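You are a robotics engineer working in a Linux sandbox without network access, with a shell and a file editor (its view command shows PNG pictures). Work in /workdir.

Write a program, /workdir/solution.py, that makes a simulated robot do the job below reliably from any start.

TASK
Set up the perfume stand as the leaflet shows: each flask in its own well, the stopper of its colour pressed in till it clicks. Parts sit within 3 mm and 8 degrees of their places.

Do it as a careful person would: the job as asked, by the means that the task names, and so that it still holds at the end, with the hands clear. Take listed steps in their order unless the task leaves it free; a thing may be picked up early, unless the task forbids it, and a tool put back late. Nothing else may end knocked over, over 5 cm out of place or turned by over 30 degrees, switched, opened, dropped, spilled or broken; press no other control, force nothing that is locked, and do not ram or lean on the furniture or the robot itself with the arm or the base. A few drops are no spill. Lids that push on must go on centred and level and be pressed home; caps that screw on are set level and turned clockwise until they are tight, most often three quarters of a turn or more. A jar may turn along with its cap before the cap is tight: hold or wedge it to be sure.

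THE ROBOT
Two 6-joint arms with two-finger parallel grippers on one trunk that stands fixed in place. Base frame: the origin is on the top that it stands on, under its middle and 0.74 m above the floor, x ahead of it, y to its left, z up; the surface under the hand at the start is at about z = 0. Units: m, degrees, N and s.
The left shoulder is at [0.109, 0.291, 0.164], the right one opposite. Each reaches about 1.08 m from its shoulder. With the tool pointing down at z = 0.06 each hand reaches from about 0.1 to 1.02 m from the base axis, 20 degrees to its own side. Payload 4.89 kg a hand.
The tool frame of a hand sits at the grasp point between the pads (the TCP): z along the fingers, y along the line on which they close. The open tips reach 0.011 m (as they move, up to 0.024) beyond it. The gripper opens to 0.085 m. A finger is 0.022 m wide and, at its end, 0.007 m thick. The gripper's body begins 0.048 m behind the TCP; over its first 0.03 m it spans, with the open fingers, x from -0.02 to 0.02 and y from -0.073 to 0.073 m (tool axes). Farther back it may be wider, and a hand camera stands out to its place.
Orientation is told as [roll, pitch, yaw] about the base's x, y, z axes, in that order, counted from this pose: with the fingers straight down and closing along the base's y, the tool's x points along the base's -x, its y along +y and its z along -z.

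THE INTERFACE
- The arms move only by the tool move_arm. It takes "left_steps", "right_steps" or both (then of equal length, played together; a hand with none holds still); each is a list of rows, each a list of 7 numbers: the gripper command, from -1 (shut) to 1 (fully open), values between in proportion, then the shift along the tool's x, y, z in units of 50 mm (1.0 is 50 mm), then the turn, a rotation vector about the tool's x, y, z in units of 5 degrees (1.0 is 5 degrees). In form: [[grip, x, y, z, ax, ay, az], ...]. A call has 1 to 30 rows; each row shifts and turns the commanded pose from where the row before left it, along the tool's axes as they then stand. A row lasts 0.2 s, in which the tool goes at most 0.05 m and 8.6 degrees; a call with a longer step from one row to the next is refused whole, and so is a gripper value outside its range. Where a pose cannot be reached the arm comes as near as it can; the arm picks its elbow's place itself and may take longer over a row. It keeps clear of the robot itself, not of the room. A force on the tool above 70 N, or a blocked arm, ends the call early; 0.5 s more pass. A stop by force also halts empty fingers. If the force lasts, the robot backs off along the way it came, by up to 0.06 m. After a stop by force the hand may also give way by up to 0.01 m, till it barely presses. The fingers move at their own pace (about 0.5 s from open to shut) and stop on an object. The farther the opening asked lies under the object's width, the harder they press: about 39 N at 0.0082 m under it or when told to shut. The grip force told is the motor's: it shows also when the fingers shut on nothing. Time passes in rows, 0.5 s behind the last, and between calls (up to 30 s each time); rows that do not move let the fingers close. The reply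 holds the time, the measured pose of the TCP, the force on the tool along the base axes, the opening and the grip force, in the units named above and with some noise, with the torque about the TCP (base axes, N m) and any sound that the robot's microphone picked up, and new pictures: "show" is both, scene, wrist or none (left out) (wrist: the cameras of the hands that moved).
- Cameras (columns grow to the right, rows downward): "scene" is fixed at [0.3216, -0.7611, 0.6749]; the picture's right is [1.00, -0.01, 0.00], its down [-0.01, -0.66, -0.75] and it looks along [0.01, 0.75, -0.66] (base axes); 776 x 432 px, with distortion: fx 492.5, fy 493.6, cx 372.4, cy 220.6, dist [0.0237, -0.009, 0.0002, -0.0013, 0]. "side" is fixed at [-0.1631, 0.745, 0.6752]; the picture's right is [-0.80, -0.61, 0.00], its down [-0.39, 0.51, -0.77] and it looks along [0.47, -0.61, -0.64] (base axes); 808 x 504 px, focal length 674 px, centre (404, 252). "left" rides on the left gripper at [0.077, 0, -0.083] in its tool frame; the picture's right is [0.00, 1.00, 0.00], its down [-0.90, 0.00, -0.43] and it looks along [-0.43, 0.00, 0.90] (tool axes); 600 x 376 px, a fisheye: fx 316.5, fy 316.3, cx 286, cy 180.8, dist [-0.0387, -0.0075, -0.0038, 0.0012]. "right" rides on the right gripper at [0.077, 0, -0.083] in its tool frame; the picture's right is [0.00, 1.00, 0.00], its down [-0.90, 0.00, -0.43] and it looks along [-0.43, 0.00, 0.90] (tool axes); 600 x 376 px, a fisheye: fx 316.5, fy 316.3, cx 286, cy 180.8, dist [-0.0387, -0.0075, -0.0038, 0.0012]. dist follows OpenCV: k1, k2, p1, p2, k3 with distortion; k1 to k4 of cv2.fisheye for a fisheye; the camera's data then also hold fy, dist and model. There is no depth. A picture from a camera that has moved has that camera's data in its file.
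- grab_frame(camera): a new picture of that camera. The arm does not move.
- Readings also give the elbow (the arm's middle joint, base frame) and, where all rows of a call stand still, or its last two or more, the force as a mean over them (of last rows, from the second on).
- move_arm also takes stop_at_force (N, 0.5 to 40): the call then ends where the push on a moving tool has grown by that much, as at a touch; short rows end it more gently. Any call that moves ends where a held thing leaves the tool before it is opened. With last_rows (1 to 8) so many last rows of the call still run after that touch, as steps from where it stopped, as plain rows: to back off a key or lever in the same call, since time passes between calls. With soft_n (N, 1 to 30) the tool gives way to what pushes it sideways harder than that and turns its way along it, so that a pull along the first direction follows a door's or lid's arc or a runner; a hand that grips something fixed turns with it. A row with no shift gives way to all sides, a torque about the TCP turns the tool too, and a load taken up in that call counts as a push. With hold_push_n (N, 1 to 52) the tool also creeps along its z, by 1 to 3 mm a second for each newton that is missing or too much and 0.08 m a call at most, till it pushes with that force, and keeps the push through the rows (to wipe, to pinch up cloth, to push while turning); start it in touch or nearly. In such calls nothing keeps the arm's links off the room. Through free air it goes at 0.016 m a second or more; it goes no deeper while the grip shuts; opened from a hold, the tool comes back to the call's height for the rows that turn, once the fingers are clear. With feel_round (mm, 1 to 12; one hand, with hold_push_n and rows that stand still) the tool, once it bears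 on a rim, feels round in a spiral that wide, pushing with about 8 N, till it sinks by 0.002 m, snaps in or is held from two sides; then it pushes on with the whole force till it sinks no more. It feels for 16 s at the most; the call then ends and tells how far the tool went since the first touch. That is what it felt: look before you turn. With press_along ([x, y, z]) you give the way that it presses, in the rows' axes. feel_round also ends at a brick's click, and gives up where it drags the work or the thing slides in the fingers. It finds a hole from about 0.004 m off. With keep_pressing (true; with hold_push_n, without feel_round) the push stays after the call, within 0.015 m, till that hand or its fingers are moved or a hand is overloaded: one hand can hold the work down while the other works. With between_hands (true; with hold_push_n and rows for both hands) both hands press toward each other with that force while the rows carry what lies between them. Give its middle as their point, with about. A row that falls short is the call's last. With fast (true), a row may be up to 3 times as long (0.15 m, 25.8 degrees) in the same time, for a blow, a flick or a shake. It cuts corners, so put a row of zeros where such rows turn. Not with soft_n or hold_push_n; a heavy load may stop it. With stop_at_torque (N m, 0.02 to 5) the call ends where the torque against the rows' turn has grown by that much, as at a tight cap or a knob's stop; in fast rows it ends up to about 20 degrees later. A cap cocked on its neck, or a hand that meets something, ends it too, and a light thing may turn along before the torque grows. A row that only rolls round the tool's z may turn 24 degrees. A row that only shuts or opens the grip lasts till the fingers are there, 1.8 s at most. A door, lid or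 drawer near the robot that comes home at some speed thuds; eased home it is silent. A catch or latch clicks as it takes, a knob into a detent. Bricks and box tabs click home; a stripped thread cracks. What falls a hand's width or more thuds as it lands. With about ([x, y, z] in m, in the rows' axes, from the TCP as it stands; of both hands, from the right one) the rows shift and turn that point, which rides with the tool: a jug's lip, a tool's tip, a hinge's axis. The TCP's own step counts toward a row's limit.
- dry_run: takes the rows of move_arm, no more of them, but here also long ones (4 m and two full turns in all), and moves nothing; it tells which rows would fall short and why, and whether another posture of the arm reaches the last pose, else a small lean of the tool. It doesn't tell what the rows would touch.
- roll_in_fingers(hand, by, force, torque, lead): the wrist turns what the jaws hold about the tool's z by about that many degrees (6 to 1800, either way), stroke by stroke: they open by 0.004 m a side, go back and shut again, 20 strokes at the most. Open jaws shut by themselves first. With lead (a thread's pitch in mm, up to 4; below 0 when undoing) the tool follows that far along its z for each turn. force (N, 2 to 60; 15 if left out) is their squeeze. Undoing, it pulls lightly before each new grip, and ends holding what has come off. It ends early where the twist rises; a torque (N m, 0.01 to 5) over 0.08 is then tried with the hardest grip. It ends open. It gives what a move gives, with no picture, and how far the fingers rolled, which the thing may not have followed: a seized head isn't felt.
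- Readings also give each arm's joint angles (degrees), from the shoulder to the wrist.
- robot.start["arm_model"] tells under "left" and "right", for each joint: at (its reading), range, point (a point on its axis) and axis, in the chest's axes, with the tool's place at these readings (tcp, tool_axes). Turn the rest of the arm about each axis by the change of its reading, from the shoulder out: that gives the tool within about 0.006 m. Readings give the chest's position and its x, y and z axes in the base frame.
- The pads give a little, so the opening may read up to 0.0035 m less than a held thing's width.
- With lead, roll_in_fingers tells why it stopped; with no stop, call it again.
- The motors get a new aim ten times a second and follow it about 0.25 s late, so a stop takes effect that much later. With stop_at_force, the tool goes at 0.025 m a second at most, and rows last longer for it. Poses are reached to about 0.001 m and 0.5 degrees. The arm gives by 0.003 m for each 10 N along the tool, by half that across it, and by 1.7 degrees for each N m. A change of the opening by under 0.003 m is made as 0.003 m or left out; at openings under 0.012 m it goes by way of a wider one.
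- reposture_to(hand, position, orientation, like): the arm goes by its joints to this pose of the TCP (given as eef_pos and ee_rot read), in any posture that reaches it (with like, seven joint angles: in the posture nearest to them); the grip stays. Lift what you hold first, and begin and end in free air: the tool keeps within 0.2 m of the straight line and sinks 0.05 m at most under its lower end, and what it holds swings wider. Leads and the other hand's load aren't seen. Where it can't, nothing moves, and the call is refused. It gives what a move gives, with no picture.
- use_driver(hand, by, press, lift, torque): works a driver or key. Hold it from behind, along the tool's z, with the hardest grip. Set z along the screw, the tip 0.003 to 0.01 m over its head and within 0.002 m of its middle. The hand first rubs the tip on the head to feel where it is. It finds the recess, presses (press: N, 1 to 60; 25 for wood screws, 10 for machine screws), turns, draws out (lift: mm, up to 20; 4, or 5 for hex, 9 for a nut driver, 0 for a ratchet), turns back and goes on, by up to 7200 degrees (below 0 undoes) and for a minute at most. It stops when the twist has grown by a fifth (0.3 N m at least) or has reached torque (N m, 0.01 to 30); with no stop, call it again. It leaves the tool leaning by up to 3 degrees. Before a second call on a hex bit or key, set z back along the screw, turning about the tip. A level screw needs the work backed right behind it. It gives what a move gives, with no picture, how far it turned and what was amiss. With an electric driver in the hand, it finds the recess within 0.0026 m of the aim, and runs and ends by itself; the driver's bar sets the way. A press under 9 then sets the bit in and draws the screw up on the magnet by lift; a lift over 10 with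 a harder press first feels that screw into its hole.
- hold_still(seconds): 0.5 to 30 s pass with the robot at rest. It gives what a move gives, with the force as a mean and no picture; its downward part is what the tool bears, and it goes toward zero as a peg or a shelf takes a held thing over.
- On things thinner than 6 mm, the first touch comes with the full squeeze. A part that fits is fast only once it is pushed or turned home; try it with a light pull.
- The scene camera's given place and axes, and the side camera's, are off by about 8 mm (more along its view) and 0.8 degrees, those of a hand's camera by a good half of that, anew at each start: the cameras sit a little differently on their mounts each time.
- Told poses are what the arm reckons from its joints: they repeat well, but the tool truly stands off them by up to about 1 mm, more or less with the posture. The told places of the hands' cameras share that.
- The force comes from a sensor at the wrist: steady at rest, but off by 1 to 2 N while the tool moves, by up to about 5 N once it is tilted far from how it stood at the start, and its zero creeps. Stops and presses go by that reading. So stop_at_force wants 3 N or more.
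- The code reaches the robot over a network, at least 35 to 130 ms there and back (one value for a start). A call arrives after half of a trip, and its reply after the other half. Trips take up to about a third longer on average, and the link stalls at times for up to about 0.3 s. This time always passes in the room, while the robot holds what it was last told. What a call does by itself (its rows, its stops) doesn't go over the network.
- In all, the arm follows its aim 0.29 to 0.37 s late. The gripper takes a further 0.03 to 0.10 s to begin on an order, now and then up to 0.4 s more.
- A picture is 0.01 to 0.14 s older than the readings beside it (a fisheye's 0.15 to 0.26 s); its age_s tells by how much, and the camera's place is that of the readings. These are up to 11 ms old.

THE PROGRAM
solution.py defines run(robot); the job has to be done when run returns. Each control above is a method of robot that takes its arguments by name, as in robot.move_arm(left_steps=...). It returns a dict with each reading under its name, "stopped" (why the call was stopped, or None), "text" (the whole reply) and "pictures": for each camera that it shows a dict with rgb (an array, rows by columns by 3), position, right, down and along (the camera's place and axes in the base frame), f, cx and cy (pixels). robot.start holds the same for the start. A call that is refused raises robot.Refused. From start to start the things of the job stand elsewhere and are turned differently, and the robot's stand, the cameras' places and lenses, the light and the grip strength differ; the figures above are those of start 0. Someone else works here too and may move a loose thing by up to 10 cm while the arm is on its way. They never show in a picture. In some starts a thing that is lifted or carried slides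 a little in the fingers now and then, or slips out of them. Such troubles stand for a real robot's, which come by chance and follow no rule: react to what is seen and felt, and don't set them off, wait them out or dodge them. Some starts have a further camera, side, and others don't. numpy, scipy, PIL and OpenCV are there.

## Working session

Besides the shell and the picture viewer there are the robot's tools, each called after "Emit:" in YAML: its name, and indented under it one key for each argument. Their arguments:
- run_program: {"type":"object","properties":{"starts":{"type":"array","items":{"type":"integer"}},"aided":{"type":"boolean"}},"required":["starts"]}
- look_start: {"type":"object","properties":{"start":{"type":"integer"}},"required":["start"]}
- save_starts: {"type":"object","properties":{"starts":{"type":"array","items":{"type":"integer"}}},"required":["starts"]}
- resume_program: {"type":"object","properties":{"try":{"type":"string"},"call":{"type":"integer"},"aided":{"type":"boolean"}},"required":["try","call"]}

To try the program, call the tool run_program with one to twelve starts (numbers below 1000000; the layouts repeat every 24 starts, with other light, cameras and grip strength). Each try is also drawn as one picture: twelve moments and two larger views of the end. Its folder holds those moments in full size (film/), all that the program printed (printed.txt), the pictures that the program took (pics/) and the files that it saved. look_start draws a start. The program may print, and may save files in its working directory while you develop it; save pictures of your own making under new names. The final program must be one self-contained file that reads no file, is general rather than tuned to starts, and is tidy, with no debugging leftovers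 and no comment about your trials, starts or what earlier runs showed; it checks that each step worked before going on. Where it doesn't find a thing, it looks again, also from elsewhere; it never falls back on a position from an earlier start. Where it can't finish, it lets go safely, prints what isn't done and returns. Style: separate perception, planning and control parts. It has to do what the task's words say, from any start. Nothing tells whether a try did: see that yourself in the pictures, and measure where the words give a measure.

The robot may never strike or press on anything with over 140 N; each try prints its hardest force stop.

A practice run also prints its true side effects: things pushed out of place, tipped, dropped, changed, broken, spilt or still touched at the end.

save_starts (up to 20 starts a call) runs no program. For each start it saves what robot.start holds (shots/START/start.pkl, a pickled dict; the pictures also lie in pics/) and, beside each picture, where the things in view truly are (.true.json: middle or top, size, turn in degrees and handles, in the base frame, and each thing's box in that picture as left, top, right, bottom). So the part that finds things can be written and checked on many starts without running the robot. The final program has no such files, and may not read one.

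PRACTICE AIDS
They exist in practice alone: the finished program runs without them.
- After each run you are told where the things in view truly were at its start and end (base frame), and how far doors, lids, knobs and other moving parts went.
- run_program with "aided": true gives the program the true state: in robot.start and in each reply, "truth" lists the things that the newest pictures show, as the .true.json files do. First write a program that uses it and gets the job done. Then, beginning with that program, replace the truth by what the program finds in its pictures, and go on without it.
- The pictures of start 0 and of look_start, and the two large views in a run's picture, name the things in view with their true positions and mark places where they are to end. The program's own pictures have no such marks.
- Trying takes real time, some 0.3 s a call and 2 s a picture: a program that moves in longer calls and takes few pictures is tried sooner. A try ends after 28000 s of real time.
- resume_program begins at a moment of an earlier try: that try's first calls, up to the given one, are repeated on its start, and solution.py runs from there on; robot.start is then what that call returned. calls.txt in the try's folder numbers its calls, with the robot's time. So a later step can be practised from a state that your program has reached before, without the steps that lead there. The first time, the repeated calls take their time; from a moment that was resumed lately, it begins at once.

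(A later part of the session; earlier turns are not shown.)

```bash
cd /workdir; cat > util.py <<'E'
import pickle, json, numpy as np, cv2, glob
def load(s): return pickle.load(open(f'/workdir/shots/{s}/start.pkl','rb'))
def truth(s):
    d={}
    for f in glob.glob(f'/workdir/shots/{s}/pics/*.true.json'):
        for t in json.load(open(f))['things']: d[t['name']]=t
    return d
def grid(ims,n):
    h=max(i.shape[0] for i in ims); w=max(i.shape[1] for i in ims)
    r=(len(ims)+n-1)//n
    G=np.zeros((r*h,n*w,3),np.uint8)
    for k,i in enumerate(ims):
        if i.ndim==2: i=np.dstack([i]*3)
        G[k//n*h:k//n*h+i.shape[0],k%n*w:k%n*w+i.shape[1]]=i
    return G
def save(n,im): cv2.imwrite(n,im[...,::-1] if im.ndim==3 else im)
E
mkdir -p v; python3 -c "
from util import *
import sys
print(cv2.__version__, np.__version__)
for s in range(24):
    t=truth(s); st=load(s)
    print(s, st['left_eef_pos'], st['right_eef_pos'], st['chest position'], list(st['pictures']), st['pictures']['scene']['position'], st['pictures']['scene']['rgb'].shape,st['pictures']['scene']['f'], st['pictures']['left']['rgb'].shape, st['pictures']['left']['f'], st['pictures']['left'].get('model'))
    for k,v in sorted(t.items()): print('    ',k,v['centre'],v['size'],v['yaw'],v['tilt'])
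for g in range(4):
    save(f'v/scene{g}.png',grid([load(s)['pictures']['scene']['rgb'] for s in range(6*g,6*g+6)],2))
"; python3 -c "import torch" ; python3 -c "import sklearn"; python3 -c "import numba"; python3 -c "import mujoco"; which gcc g++
```

```text
4.12.0 2.3.5
0 [0.5029, 0.4446, 0.2994] [0.5557, -0.0731, 0.2967] [0.0002, -0.0001, 0.1639] ['scene', 'right', 'left', 'side'] [ 0.3216 -0.7611  0.6749] (432, 776, 3) 492.5 (376, 600, 3) 316.5 fisheye
     blue flask [0.302, 0.313, 0.035] [0.044, 0.023, 0.07] -178.0 0
     blue stopper [0.425, -0.095, 0.01] [0.019, 0.019, 0.066] 15.0 90
     clay pot [0.61, 0.59, 0.046] [0.092, 0.09, 0.091] -90.0 0
     green flask [0.19, 0.46, 0.035] [0.034, 0.039, 0.07] -76.0 0
     green stopper [0.214, -0.374, 0.01] [0.019, 0.019, 0.066] -36.0 90
     leaflet [0.558, 0.027, 0.133] [0.42, 0.193, 0.265] -91.0 0
     orange flask [0.375, -0.016, 0.035] [0.033, 0.033, 0.07] -93.0 0
     orange stopper [0.329, 0.055, 0.01] [0.019, 0.019, 0.066] -42.0 90
     red flask [0.246, 0.369, 0.035] [0.036, 0.036, 0.07] 27.0 0
     red stopper [0.294, -0.092, 0.01] [0.019, 0.019, 0.066] 135.0 90
     sandstone stand [0.15, 0.177, 0.018] [0.29, 0.095, 0.036] -12.0 0
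     stopper rack [0.25, -0.23, 0.02] [0.19, 0.06, 0.04] -90.0 0
1 [0.5881, 0.3138, 0.2921] [0.5835, -0.207, 0.2719] [-0.0001, -0.0001, 0.164] ['scene', 'right', 'left', 'side'] [ 0.4731 -0.8022  0.7821] (432, 776, 3) 600.4 (376, 600, 3) 316.5 fisheye
     blue flask [0.082, 0.111, 0.035] [0.044, 0.023, 0.07] 144.0 0
     blue stopper [0.411, -0.03, 0.01] [0.019, 0.019, 0.066] -42.0 90
     clay pot [0.64, -0.55, 0.046] [0.092, 0.09, 0.091] -90.0 0
     green flask [0.226, 0.108, 0.035] [0.034, 0.039, 0.07] -76.0 0
     green stopper [0.245, -0.147, 0.01] [0.019, 0.019, 0.066] 103.0 90
     leaflet [0.59, -0.009, 0.133] [0.42, 0.193, 0.265] -88.0 0
     orange flask [0.172, 0.025, 0.035] [0.033, 0.033, 0.07] 33.0 0
     orange stopper [0.435, -0.138, 0.01] [0.019, 0.019, 0.066] 23.0 90
     red flask [0.261, 0.236, 0.035] [0.036, 0.036, 0.07] 110.0 0
     red stopper [0.233, -0.407, 0.01] [0.019, 0.019, 0.066] 123.0 90
     sandstone stand [0.332, 0.007, 0.018] [0.29, 0.095, 0.036] -92.0 0
     stopper rack [0.3, -0.33, 0.02] [0.19, 0.06, 0.04] -90.0 0
2 [0.525, 0.1989, 0.255] [0.4937, -0.2663, 0.351] [0.0001, -0.0001, 0.164] ['scene', 'right', 'left', 'side'] [0.1781 0.6209 0.8332] (432, 776, 3) 405.3 (376, 600, 3) 316.5 fisheye
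     blue flask [0.127, 0.241, 0.035] [0.044, 0.023, 0.07] -7.0 0
     blue stopper [0.39, -0.259, 0.01] [0.019, 0.019, 0.066] 70.0 90
     clay pot [0.64, -0.55, 0.046] [0.092, 0.09, 0.091] -90.0 0
     green flask [0.168, 0.122, 0.035] [0.034, 0.039, 0.07] -116.0 0
     green stopper [0.38, -0.348, 0.01] [0.019, 0.019, 0.066] -106.0 90
     leaflet [0.595, 0.051, 0.133] [0.42, 0.193, 0.265] -83.0 0
     orange flask [0.14, 0.294, 0.035] [0.033, 0.033, 0.07] -38.0 0
     orange stopper [0.349, -0.482, 0.01] [0.019, 0.019, 0.066] -144.0 90
     red flask [0.433, 0.35, 0.035] [0.036, 0.036, 0.07] 170.0 0
     red stopper [0.248, -0.208, 0.01] [0.019, 0.019, 0.066] -75.0 90
     sandstone stand [0.322, -0.002, 0.018] [0.29, 0.095, 0.036] -69.0 0
     stopper rack [0.3, -0.33, 0.02] [0.19, 0.06, 0.04] -90.0 0
3 [0.5588, 0.2132, 0.3201] [0.5218, -0.2062, 0.2942] [-0.0001, 0.0001, 0.1639] ['scene', 'right', 'left', 'side'] [ 0.2507 -0.7307  1.17  ] (432, 776, 3) 600.4 (376, 600, 3) 316.5 fisheye
     blue flask [0.141, 0.082, 0.035] [0.044, 0.023, 0.07] -59.0 0
     blue stopper [0.262, -0.179, 0.009] [0.019, 0.019, 0.066] -47.0 90
     clay pot [0.64, -0.45, 0.046] [0.092, 0.09, 0.091] -90.0 0
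     green flask [0.212, 0.302, 0.035] [0.034, 0.039, 0.07] -40.0 0
     green stopper [0.314, -0.184, 0.01] [0.019, 0.019, 0.066] 171.0 90
     leaflet [0.582, 0.103, 0.133] [0.42, 0.193, 0.265] -88.0 0
     orange flask [0.416, 0.154, 0.035] [0.033, 0.033, 0.07] -124.0 0
     orange stopper [0.206, -0.329, 0.01] [0.019, 0.019, 0.066] -120.0 90
     red flask [0.259, 0.45, 0.035] [0.036, 0.036, 0.07] -4.0 0
     red stopper [0.444, 0.039, 0.01] [0.019, 0.019, 0.066] 59.0 90
     sandstone stand [0.306, 0.107, 0.018] [0.29, 0.095, 0.036] -91.0 0
     stopper rack [0.205, -0.17, 0.02] [0.19, 0.06, 0.04] -97.0 0
4 [0.5918, 0.3178, 0.3408] [0.5497, -0.1114, 0.2501] [0.0001, 0.0, 0.164] ['scene', 'right', 'left', 'side'] [ 0.6029 -1.5335  1.5363] (432, 776, 3) 600.4 (376, 600, 3) 316.5 fisheye
     blue flask [0.163, 0.101, 0.035] [0.044, 0.023, 0.07] 108.0 0
     blue stopper [0.141, -0.264, 0.01] [0.019, 0.019, 0.066] -75.0 90
     clay pot [0.66, 0.59, 0.046] [0.092, 0.09, 0.091] -90.0 0
     green flask [0.399, 0.492, 0.035] [0.034, 0.039, 0.07] -160.0 0
     green stopper [0.411, -0.098, 0.01] [0.019, 0.019, 0.066] -84.0 90
     leaflet [0.592, 0.027, 0.133] [0.42, 0.193, 0.265] -89.0 0
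     orange flask [0.097, 0.058, 0.035] [0.033, 0.033, 0.07] -166.0 0
     orange stopper [0.236, -0.047, 0.01] [0.019, 0.019, 0.066] -145.0 90
     red flask [0.26, 0.389, 0.035] [0.036, 0.036, 0.07] 70.0 0
     red stopper [0.231, -0.285, 0.01] [0.019, 0.019, 0.066] -97.0 90
     sandstone stand [0.306, 0.157, 0.018] [0.29, 0.095, 0.036] -97.0 0
5 [0.502, 0.2502, 0.3155] [0.5491, -0.1141, 0.3329] [-0.0003, -0.0, 0.1639] ['scene', 'right', 'left', 'side'] [ 0.2839 -0.6163  0.7041] (432, 776, 3) 535.0 (376, 600, 3) 316.5 fisheye
     blue flask [0.206, -0.005, 0.035] [0.044, 0.023, 0.07] -35.0 0
     blue stopper [0.401, 0.032, 0.01] [0.019, 0.019, 0.066] -1.0 90
     clay pot [0.66, 0.54, 0.046] [0.092, 0.09, 0.091] -90.0 0
     green flask [0.428, 0.461, 0.035] [0.034, 0.039, 0.07] -69.0 0
     green stopper [0.213, -0.193, 0.01] [0.019, 0.019, 0.066] -17.0 90
     leaflet [0.601, 0.071, 0.133] [0.42, 0.193, 0.265] -80.0 0
     orange flask [0.4, 0.282, 0.035] [0.033, 0.033, 0.07] -56.0 0
     orange stopper [0.228, -0.086, 0.01] [0.019, 0.019, 0.066] 91.0 90
     red flask [0.281, 0.25, 0.035] [0.036, 0.036, 0.07] -53.0 0
     red stopper [0.192, -0.275, 0.01] [0.019, 0.019, 0.066] -34.0 90
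     sandstone stand [0.3, 0.02, 0.018] [0.29, 0.095, 0.036] -90.0 0
     stopper rack [0.3, -0.28, 0.02] [0.19, 0.06, 0.04] -90.0 0
6 [0.5711, 0.3193, 0.3309] [0.5265, -0.1925, 0.3318] [-0.0001, 0.0001, 0.164] ['scene', 'right', 'left', 'side'] [ 0.2689 -0.7627  0.6063] (432, 776, 3) 533.9 (376, 600, 3) 316.5 fisheye
     blue flask [0.223, 0.187, 0.035] [0.044, 0.023, 0.07] 162.0 0
     blue stopper [0.373, -0.168, 0.01] [0.019, 0.019, 0.066] -40.0 90
     clay pot [0.66, 0.59, 0.046] [0.092, 0.09, 0.091] -90.0 0
     green flask [0.246, 0.318, 0.035] [0.034, 0.039, 0.07] 57.0 0
     green stopper [0.399, -0.077, 0.01] [0.019, 0.019, 0.066] -99.0 90
     leaflet [0.616, 0.066, 0.133] [0.42, 0.193, 0.265] -85.0 0
     orange flask [0.387, 0.219, 0.035] [0.033, 0.033, 0.07] -109.0 0
     orange stopper [0.199, -0.26, 0.01] [0.019, 0.019, 0.066] 94.0 90
     red flask [0.171, 0.312, 0.035] [0.036, 0.036, 0.07] 4.0 0
     red stopper [0.359, -0.081, 0.01] [0.019, 0.019, 0.066] -80.0 90
     sandstone stand [0.279, 0.071, 0.018] [0.29, 0.095, 0.036] -169.0 0
     stopper rack [0.22, -0.181, 0.02] [0.19, 0.06, 0.04] -71.0 0
7 [0.5156, 0.3604, 0.3489] [0.5421, -0.1449, 0.3367] [-0.0001, 0.0001, 0.164] ['scene', 'right', 'left', 'side'] [ 0.3165 -0.7471  1.1694] (432, 776, 3) 544.9 (376, 600, 3) 316.5 fisheye
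     blue flask [0.396, 0.336, 0.035] [0.044, 0.023, 0.07] -132.0 0
     blue stopper [0.228, -0.359, 0.01] [0.019, 0.019, 0.066] 62.0 90
     clay pot [0.64, -0.45, 0.046] [0.092, 0.09, 0.091] -90.0 0
     green flask [0.339, 0.488, 0.035] [0.034, 0.039, 0.07] -168.0 0
     green stopper [0.364, -0.158, 0.01] [0.019, 0.019, 0.066] -67.0 90
     leaflet [0.572, 0.006, 0.133] [0.42, 0.193, 0.265] -84.0 0
     orange flask [0.302, 0.399, 0.035] [0.033, 0.033, 0.07] -25.0 0
     orange stopper [0.401, -0.182, 0.01] [0.019, 0.019, 0.066] -110.0 90
     red flask [0.205, 0.274, 0.035] [0.036, 0.036, 0.07] -64.0 0
     red stopper [0.404, -0.044, 0.01] [0.019, 0.019, 0.066] 52.0 90
     sandstone stand [0.125, 0.079, 0.018] [0.29, 0.095, 0.036] 90.0 0
     stopper rack [0.3, -0.23, 0.02] [0.19, 0.06, 0.04] -90.0 0
8 [0.6134, 0.2884, 0.3156] [0.5369, -0.1629, 0.2981] [-0.0, -0.0, 0.1641] ['scene', 'right', 'left', 'side'] [-0.0151  0.7465  0.7036] (432, 776, 3) 546.2 (376, 600, 3) 316.5 fisheye
     blue flask [0.351, 0.389, 0.035] [0.044, 0.023, 0.07] -56.0 0
     blue stopper [0.444, -0.049, 0.01] [0.019, 0.019, 0.066] -119.0 90
     clay pot [0.66, 0.59, 0.046] [0.092, 0.09, 0.091] -90.0 0
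     green flask [0.295, 0.481, 0.035] [0.034, 0.039, 0.07] -96.0 0
     green stopper [0.383, -0.281, 0.01] [0.019, 0.019, 0.066] 18.0 90
     leaflet [0.601, 0.136, 0.133] [0.42, 0.193, 0.265] -94.0 0
     orange flask [0.35, 0.088, 0.035] [0.033, 0.033, 0.07] -14.0 0
     orange stopper [0.389, -0.241, 0.01] [0.019, 0.019, 0.066] 38.0 90
     red flask [0.378, 0.283, 0.035] [0.036, 0.036, 0.07] 100.0 0
     red stopper [0.209, -0.29, 0.01] [0.019, 0.019, 0.066] -39.0 90
     sandstone stand [0.207, 0.041, 0.018] [0.29, 0.095, 0.036] -67.0 0
     stopper rack [0.325, -0.267, 0.02] [0.19, 0.06, 0.04] -107.0 0
9 [0.5427, 0.1428, 0.2788] [0.5746, -0.3401, 0.3468] [0.0002, 0.0001, 0.1641] ['scene', 'right', 'left', 'side'] [-0.0932  0.0111  0.8346] (432, 776, 3) 335.6 (376, 600, 3) 316.5 fisheye
     blue flask [0.168, 0.223, 0.035] [0.044, 0.023, 0.07] -34.0 0
     blue stopper [0.184, -0.101, 0.01] [0.019, 0.019, 0.066] 173.0 90
     clay pot [0.64, -0.65, 0.046] [0.092, 0.09, 0.091] -90.0 0
     green flask [0.435, -0.007, 0.035] [0.034, 0.039, 0.07] -40.0 0
     green stopper [0.192, -0.203, 0.01] [0.019, 0.019, 0.066] -39.0 90
     leaflet [0.613, -0.102, 0.133] [0.42, 0.193, 0.265] -97.0 0
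     orange flask [0.256, 0.086, 0.035] [0.033, 0.033, 0.07] -11.0 0
     orange stopper [0.433, -0.179, 0.01] [0.019, 0.019, 0.066] -104.0 90
     red flask [0.13, 0.092, 0.035] [0.036, 0.036, 0.07] -44.0 0
     red stopper [0.401, -0.253, 0.01] [0.019, 0.019, 0.066] -172.0 90
     sandstone stand [0.31, -0.104, 0.018] [0.29, 0.095, 0.036] -86.0 0
     stopper rack [0.3, -0.43, 0.02] [0.19, 0.06, 0.04] -90.0 0
10 [0.5408, 0.1485, 0.3376] [0.6242, -0.4046, 0.2682] [0.0001, -0.0001, 0.164] ['scene', 'right', 'left', 'side'] [ 0.3637 -1.192   1.427 ] (432, 776, 3) 600.4 (376, 600, 3) 316.5 fisheye
     blue flask [0.435, -0.009, 0.035] [0.044, 0.023, 0.07] 100.0 0
     blue stopper [0.351, -0.222, 0.009] [0.019, 0.019, 0.066] -31.0 90
     clay pot [0.66, -0.78, 0.046] [0.092, 0.09, 0.091] -90.0 0
     green flask [0.459, 0.321, 0.035] [0.034, 0.039, 0.07] 160.0 0
     green stopper [0.369, -0.279, 0.01] [0.019, 0.019, 0.066] 8.0 90
     leaflet [0.569, -0.022, 0.133] [0.42, 0.193, 0.265] -88.0 0
     orange flask [0.287, 0.319, 0.035] [0.033, 0.033, 0.07] -162.0 0
     orange stopper [0.207, -0.324, 0.01] [0.019, 0.019, 0.066] 54.0 90
     red flask [0.19, 0.241, 0.035] [0.036, 0.036, 0.07] 35.0 0
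     red stopper [0.413, -0.23, 0.01] [0.019, 0.019, 0.066] 7.0 90
     sandstone stand [0.272, 0.023, 0.018] [0.29, 0.095, 0.036] -125.0 0
     stopper rack [0.286, -0.31, 0.02] [0.19, 0.06, 0.04] -92.0 0
11 [0.4541, 0.4586, 0.3311] [0.4745, 0.0184, 0.3274] [0.0, 0.0, 0.1642] ['scene', 'right', 'left', 'side'] [0.101  0.4161 1.0501] (432, 776, 3) 458.2 (376, 600, 3) 316.5 fisheye
     blue flask [0.139, 0.282, 0.035] [0.044, 0.023, 0.07] -161.0 0
     blue stopper [0.191, 0.051, 0.01] [0.019, 0.019, 0.066] 50.0 90
     clay pot [0.66, 0.59, 0.046] [0.092, 0.09, 0.091] -90.0 0
     green flask [0.352, 0.37, 0.035] [0.034, 0.039, 0.07] -49.0 0
     green stopper [0.165, -0.029, 0.01] [0.019, 0.019, 0.066] 153.0 90
     leaflet [0.594, 0.124, 0.133] [0.42, 0.193, 0.265] -96.0 0
     orange flask [0.225, 0.433, 0.035] [0.033, 0.033, 0.07] -41.0 0
     orange stopper [0.308, -0.343, 0.01] [0.019, 0.019, 0.066] -5.0 90
     red flask [0.126, 0.139, 0.035] [0.036, 0.036, 0.07] 32.0 0
     red stopper [0.407, -0.114, 0.01] [0.019, 0.019, 0.066] 38.0 90
     sandstone stand [0.335, 0.118, 0.018] [0.29, 0.095, 0.036] 71.0 0
     stopper rack [0.341, -0.189, 0.02] [0.19, 0.06, 0.04] -94.0 0
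12 [0.5419, 0.1459, 0.3071] [0.5434, -0.2811, 0.2907] [-0.0001, -0.0001, 0.164] ['scene', 'right', 'left', 'side'] [-0.394   1.0576  1.3191] (432, 776, 3) 600.4 (376, 600, 3) 316.5 fisheye
     blue flask [0.56, 0.24, 0.035] [0.044, 0.023, 0.07] -20.0 0
     blue stopper [0.183, -0.319, 0.01] [0.019, 0.019, 0.066] 131.0 90
     clay pot [0.64, -0.55, 0.046] [0.092, 0.09, 0.091] -90.0 0
     green flask [0.251, 0.141, 0.035] [0.034, 0.039, 0.07] -23.0 0
     green stopper [0.199, -0.15, 0.01] [0.019, 0.019, 0.066] -71.0 90
     leaflet [0.569, -0.03, 0.133] [0.42, 0.193, 0.265] -84.0 0
     orange flask [0.317, 0.349, 0.035] [0.033, 0.033, 0.07] -123.0 0
     orange stopper [0.207, -0.365, 0.01] [0.019, 0.019, 0.066] -23.0 90
     red flask [0.201, 0.259, 0.035] [0.036, 0.036, 0.07] -174.0 0
     red stopper [0.298, -0.121, 0.01] [0.019, 0.019, 0.066] -3.0 90
     sandstone stand [0.276, -0.017, 0.018] [0.29, 0.095, 0.036] 177.0 0
     stopper rack [0.3, -0.33, 0.02] [0.19, 0.06, 0.04] -90.0 0
13 [0.5347, 0.1699, 0.3001] [0.6047, -0.3303, 0.2896] [-0.0, -0.0002, 0.1639] ['scene', 'right', 'left', 'side'] [0.3409 0.5395 0.9309] (432, 776, 3) 484.0 (376, 600, 3) 316.5 fisheye
     blue flask [0.285, 0.343, 0.035] [0.044, 0.023, 0.07] 102.0 0
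     blue stopper [0.197, -0.326, 0.01] [0.019, 0.019, 0.066] 69.0 90
     clay pot [0.66, 0.44, 0.046] [0.092, 0.09, 0.091] -90.0 0
     green flask [0.399, 0.17, 0.035] [0.034, 0.039, 0.07] -106.0 0
     green stopper [0.279, -0.452, 0.01] [0.019, 0.019, 0.066] 160.0 90
     leaflet [0.59, -0.026, 0.133] [0.42, 0.193, 0.265] -99.0 0
     orange flask [0.247, -0.089, 0.035] [0.033, 0.033, 0.07] -83.0 0
     orange stopper [0.24, -0.011, 0.01] [0.019, 0.019, 0.066] -113.0 90
     red flask [0.214, 0.224, 0.035] [0.036, 0.036, 0.07] -155.0 0
     red stopper [0.182, -0.149, 0.01] [0.019, 0.019, 0.066] -121.0 90
     sandstone stand [0.38, -0.048, 0.018] [0.29, 0.095, 0.036] -87.0 0
14 [0.5856, 0.1814, 0.3431] [0.6103, -0.2724, 0.3555] [-0.0, -0.0001, 0.164] ['scene', 'right', 'left', 'side'] [ 0.0588 -1.1159  0.85  ] (432, 776, 3) 600.4 (376, 600, 3) 316.5 fisheye
     blue flask [0.356, 0.026, 0.035] [0.044, 0.023, 0.07] -34.0 0
     blue stopper [0.266, -0.259, 0.01] [0.019, 0.019, 0.066] -14.0 90
     clay pot [0.66, 0.39, 0.046] [0.092, 0.09, 0.091] -90.0 0
     green flask [0.399, 0.098, 0.035] [0.034, 0.039, 0.07] -8.0 0
     green stopper [0.327, -0.376, 0.01] [0.019, 0.019, 0.066] 78.0 90
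     leaflet [0.595, -0.187, 0.133] [0.42, 0.193, 0.265] -84.0 0
     orange flask [0.231, 0.226, 0.035] [0.033, 0.033, 0.07] -150.0 0
     orange stopper [0.314, 0.005, 0.01] [0.019, 0.019, 0.066] -32.0 90
     red flask [0.327, 0.173, 0.035] [0.036, 0.036, 0.07] 130.0 0
     red stopper [0.386, -0.331, 0.01] [0.019, 0.019, 0.066] 125.0 90
     sandstone stand [0.14, -0.069, 0.018] [0.29, 0.095, 0.036] -92.0 0
15 [0.4993, 0.2562, 0.3258] [0.5364, -0.1665, 0.2727] [0.0002, -0.0001, 0.164] ['scene', 'right', 'left', 'side'] [0.1538 0.6684 0.7339] (432, 776, 3) 600.4 (376, 600, 3) 316.5 fisheye
     blue flask [0.203, 0.29, 0.035] [0.044, 0.023, 0.07] -149.0 0
     blue stopper [0.189, -0.26, 0.01] [0.019, 0.019, 0.066] -131.0 90
     clay pot [0.64, -0.45, 0.046] [0.092, 0.09, 0.091] -90.0 0
     green flask [0.417, 0.073, 0.035] [0.034, 0.039, 0.07] 157.0 0
     green stopper [0.174, -0.138, 0.01] [0.019, 0.019, 0.066] -22.0 90
     leaflet [0.581, 0.043, 0.133] [0.42, 0.193, 0.265] -95.0 0
     orange flask [0.309, 0.315, 0.035] [0.033, 0.033, 0.07] -33.0 0
     orange stopper [0.142, -0.301, 0.01] [0.019, 0.019, 0.066] -91.0 90
     red flask [0.217, 0.157, 0.035] [0.036, 0.036, 0.07] 28.0 0
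     red stopper [0.209, 0.0, 0.01] [0.019, 0.019, 0.066] 123.0 90
     sandstone stand [0.315, 0.096, 0.018] [0.29, 0.095, 0.036] -92.0 0
     stopper rack [0.226, -0.283, 0.02] [0.19, 0.06, 0.04] -127.0 0
16 [0.561, -0.0086, 0.3287] [0.4103, -0.5089, 0.2909] [-0.0, 0.0001, 0.164] ['scene', 'right', 'left', 'side'] [ 0.7081 -0.7285  0.6418] (432, 776, 3) 600.4 (376, 600, 3) 316.5 fisheye
     blue flask [0.154, -0.031, 0.035] [0.044, 0.023, 0.07] 167.0 0
     blue stopper [0.363, -0.022, 0.01] [0.019, 0.019, 0.066] -82.0 90
     clay pot [0.64, -0.6, 0.046] [0.092, 0.09, 0.091] -90.0 0
     green flask [0.244, 0.102, 0.035] [0.034, 0.039, 0.07] -4.0 0
     green stopper [0.399, -0.292, 0.01] [0.019, 0.019, 0.066] -49.0 90
     leaflet [0.574, -0.125, 0.133] [0.42, 0.193, 0.265] -95.0 0
     orange flask [0.366, 0.052, 0.035] [0.033, 0.033, 0.07] -162.0 0
     orange stopper [0.224, -0.493, 0.01] [0.019, 0.019, 0.066] -98.0 90
     red flask [0.444, 0.182, 0.035] [0.036, 0.036, 0.07] 71.0 0
     red stopper [0.393, -0.07, 0.01] [0.019, 0.019, 0.066] -113.0 90
     sandstone stand [0.293, -0.177, 0.018] [0.29, 0.095, 0.036] -166.0 0
     stopper rack [0.3, -0.38, 0.02] [0.19, 0.06, 0.04] -90.0 0
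17 [0.5479, 0.32, 0.3013] [0.5314, -0.1803, 0.289] [-0.0001, 0.0, 0.1639] ['scene', 'right', 'left', 'side'] [0.7326 0.432  0.8184] (432, 776, 3) 473.1 (376, 600, 3) 316.5 fisheye
     blue flask [0.157, 0.25, 0.035] [0.044, 0.023, 0.07] -75.0 0
     blue stopper [0.225, -0.245, 0.01] [0.019, 0.019, 0.066] 138.0 90
     clay pot [0.66, 0.59, 0.046] [0.092, 0.09, 0.091] -90.0 0
     green flask [0.399, 0.303, 0.035] [0.034, 0.039, 0.07] 131.0 0
     green stopper [0.18, -0.088, 0.01] [0.019, 0.019, 0.066] 142.0 90
     leaflet [0.608, 0.149, 0.133] [0.42, 0.193, 0.265] -86.0 0
     orange flask [0.285, 0.304, 0.035] [0.033, 0.033, 0.07] -134.0 0
     orange stopper [0.216, -0.321, 0.01] [0.019, 0.019, 0.066] -95.0 90
     red flask [0.43, 0.413, 0.035] [0.036, 0.036, 0.07] 45.0 0
     red stopper [0.236, -0.161, 0.01] [0.019, 0.019, 0.066] 130.0 90
     sandstone stand [0.358, 0.07, 0.018] [0.29, 0.095, 0.036] 110.0 0
     stopper rack [0.3, -0.23, 0.02] [0.19, 0.06, 0.04] -90.0 0
18 [0.5584, 0.0493, 0.3483] [0.4641, -0.3146, 0.3587] [0.0001, 0.0001, 0.1641] ['scene', 'right', 'left', 'side'] [0.5058 0.6245 0.7173] (432, 776, 3) 600.4 (376, 600, 3) 316.5 fisheye
     blue flask [0.271, 0.241, 0.035] [0.044, 0.023, 0.07] -88.0 0
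     blue stopper [0.181, -0.251, 0.01] [0.019, 0.019, 0.066] 8.0 90
     clay pot [0.64, -0.55, 0.046] [0.092, 0.09, 0.091] -90.0 0
     green flask [0.436, 0.224, 0.035] [0.034, 0.039, 0.07] 179.0 0
     green stopper [0.244, -0.188, 0.01] [0.019, 0.019, 0.066] -5.0 90
     leaflet [0.61, -0.018, 0.133] [0.42, 0.193, 0.265] -89.0 0
     orange flask [0.23, 0.061, 0.035] [0.033, 0.033, 0.07] -41.0 0
     orange stopper [0.192, -0.318, 0.01] [0.019, 0.019, 0.066] -1.0 90
     red flask [0.149, 0.255, 0.035] [0.036, 0.036, 0.07] 130.0 0
     red stopper [0.238, -0.269, 0.01] [0.019, 0.019, 0.066] -159.0 90
     sandstone stand [0.39, -0.058, 0.018] [0.29, 0.095, 0.036] -98.0 0
     stopper rack [0.309, -0.345, 0.02] [0.19, 0.06, 0.04] -88.0 0
19 [0.483, 0.2856, 0.3238] [0.6102, -0.1568, 0.2595] [-0.0, 0.0, 0.164] ['scene', 'right', 'left', 'side'] [ 0.5063 -0.7704  1.134 ] (432, 776, 3) 600.4 (376, 600, 3) 316.5 fisheye
     blue flask [0.435, 0.479, 0.035] [0.044, 0.023, 0.07] -170.0 0
     blue stopper [0.22, -0.337, 0.01] [0.019, 0.019, 0.066] -97.0 90
     clay pot [0.59, -0.4, 0.046] [0.092, 0.09, 0.091] -90.0 0
     green flask [0.329, 0.313, 0.035] [0.034, 0.039, 0.07] 162.0 0
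     green stopper [0.345, -0.04, 0.01] [0.019, 0.019, 0.066] -140.0 90
     leaflet [0.536, 0.126, 0.133] [0.42, 0.193, 0.265] -78.0 0
     orange flask [0.242, 0.017, 0.035] [0.033, 0.033, 0.07] 91.0 0
     orange stopper [0.166, -0.242, 0.01] [0.019, 0.019, 0.066] 134.0 90
     red flask [0.343, 0.18, 0.035] [0.036, 0.036, 0.07] -129.0 0
     red stopper [0.356, -0.157, 0.01] [0.019, 0.019, 0.066] 142.0 90
     sandstone stand [0.15, 0.124, 0.018] [0.29, 0.095, 0.036] 91.0 0
     stopper rack [0.25, -0.18, 0.02] [0.19, 0.06, 0.04] -90.0 0
20 [0.5227, 0.2036, 0.3245] [0.6651, -0.335, 0.3069] [0.0001, -0.0002, 0.1642] ['scene', 'right', 'left', 'side'] [-0.4062 -0.8665  0.8368] (432, 776, 3) 600.4 (376, 600, 3) 316.5 fisheye
     blue flask [0.34, 0.275, 0.035] [0.044, 0.023, 0.07] 26.0 0
     blue stopper [0.348, -0.28, 0.01] [0.019, 0.019, 0.066] 118.0 90
     clay pot [0.61, 0.49, 0.046] [0.092, 0.09, 0.091] -90.0 0
     green flask [0.312, 0.213, 0.035] [0.034, 0.039, 0.07] 39.0 0
     green stopper [0.305, -0.202, 0.01] [0.019, 0.019, 0.066] 1.0 90
     leaflet [0.551, 0.055, 0.133] [0.42, 0.193, 0.265] -93.0 0
     orange flask [0.196, 0.325, 0.035] [0.033, 0.033, 0.07] -41.0 0
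     orange stopper [0.378, -0.217, 0.01] [0.019, 0.019, 0.066] 162.0 90
     red flask [0.298, 0.341, 0.035] [0.036, 0.036, 0.07] 179.0 0
     red stopper [0.136, -0.064, 0.01] [0.019, 0.019, 0.066] -41.0 90
     sandstone stand [0.229, -0.025, 0.018] [0.29, 0.095, 0.036] 88.0 0
21 [0.6047, 0.2305, 0.3164] [0.5371, -0.163, 0.3497] [-0.0001, 0.0001, 0.1642] ['scene', 'right', 'left', 'side'] [-0.3401  0.4744  1.1534] (432, 776, 3) 600.4 (376, 600, 3) 316.5 fisheye
     blue flask [0.171, 0.128, 0.035] [0.044, 0.023, 0.07] 25.0 0
     blue stopper [0.398, -0.256, 0.01] [0.019, 0.019, 0.066] 108.0 90
     clay pot [0.66, 0.49, 0.046] [0.092, 0.09, 0.091] -90.0 0
     green flask [0.323, 0.238, 0.035] [0.034, 0.039, 0.07] -13.0 0
     green stopper [0.198, -0.319, 0.01] [0.019, 0.019, 0.066] -149.0 90
     leaflet [0.575, 0.085, 0.133] [0.42, 0.193, 0.265] -84.0 0
     orange flask [0.21, 0.322, 0.035] [0.033, 0.033, 0.07] -96.0 0
     orange stopper [0.164, -0.066, 0.01] [0.019, 0.019, 0.066] -47.0 90
     red flask [0.279, 0.358, 0.035] [0.036, 0.036, 0.07] -179.0 0
     red stopper [0.23, -0.382, 0.01] [0.019, 0.019, 0.066] 116.0 90
     sandstone stand [0.334, -0.053, 0.018] [0.29, 0.095, 0.036] -103.0 0
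     stopper rack [0.3, -0.33, 0.02] [0.19, 0.06, 0.04] -90.0 0
22 [0.4746, -0.0041, 0.2698] [0.3944, -0.4681, 0.3163] [-0.0, 0.0002, 0.164] ['scene', 'right', 'left', 'side'] [ 0.5605 -0.6775  0.9279] (432, 776, 3) 390.0 (376, 600, 3) 316.5 fisheye
     blue flask [0.54, 0.11, 0.035] [0.044, 0.023, 0.07] -90.0 0
     blue stopper [0.223, -0.473, 0.01] [0.019, 0.019, 0.066] -57.0 90
     clay pot [0.64, -0.65, 0.046] [0.092, 0.09, 0.091] -90.0 0
     green flask [0.343, 0.174, 0.035] [0.034, 0.039, 0.07] -16.0 0
     green stopper [0.351, -0.283, 0.01] [0.019, 0.019, 0.066] 36.0 90
     leaflet [0.563, -0.21, 0.133] [0.42, 0.193, 0.265] -92.0 0
     orange flask [0.081, 0.203, 0.035] [0.033, 0.033, 0.07] -7.0 0
     orange stopper [0.391, -0.523, 0.01] [0.019, 0.019, 0.066] 77.0 90
     red flask [0.323, 0.051, 0.035] [0.036, 0.036, 0.07] 141.0 0
     red stopper [0.226, -0.527, 0.01] [0.019, 0.019, 0.066] 81.0 90
     sandstone stand [0.209, -0.132, 0.018] [0.29, 0.095, 0.036] 25.0 0
     stopper rack [0.323, -0.446, 0.02] [0.19, 0.06, 0.04] -78.0 0
23 [0.5337, 0.1726, 0.3296] [0.519, -0.2136, 0.2854] [0.0, -0.0001, 0.164] ['scene', 'right', 'left', 'side'] [ 0.1855 -0.8013  0.6967] (432, 776, 3) 600.4 (376, 600, 3) 316.5 fisheye
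     blue flask [0.062, 0.089, 0.035] [0.044, 0.023, 0.07] 18.0 0
     blue stopper [0.306, -0.207, 0.01] [0.019, 0.019, 0.066] 8.0 90
     clay pot [0.66, 0.49, 0.046] [0.092, 0.09, 0.091] -90.0 0
     green flask [0.329, 0.21, 0.035] [0.034, 0.039, 0.07] 59.0 0
     green stopper [0.482, -0.33, 0.01] [0.019, 0.019, 0.066] -1.0 90
     leaflet [0.535, 0.005, 0.133] [0.42, 0.193, 0.265] -99.0 0
     orange flask [0.098, 0.273, 0.035] [0.033, 0.033, 0.07] -125.0 0
     orange stopper [0.215, -0.223, 0.01] [0.019, 0.019, 0.066] 23.0 90
     red flask [0.401, 0.34, 0.035] [0.036, 0.036, 0.07] 143.0 0
     red stopper [0.417, -0.325, 0.01] [0.019, 0.019, 0.066] 147.0 90
     sandstone stand [0.293, -0.018, 0.018] [0.29, 0.095, 0.036] -77.0 0
     stopper rack [0.369, -0.365, 0.02] [0.19, 0.06, 0.04] -79.0 0Traceback (most recent call last):
  File "<string>", line 1, in <module>
    import torch
ModuleNotFoundError: No module named 'torch'
Traceback (most recent call last):
  File "<string>", line 1, in <module>
    import sklearn
ModuleNotFoundError: No module named 'sklearn'
Traceback (most recent call last):
  File "<string>", line 1, in <module>
    import numba
ModuleNotFoundError: No module named 'numba'
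which: no gcc in (/usr/local/sbin:/usr/local/bin:/usr/sbin:/usr/bin:/sbin:/bin)
which: no g++ in (/usr/local/sbin:/usr/local/bin:/usr/sbin:/usr/bin:/sbin:/bin)
```

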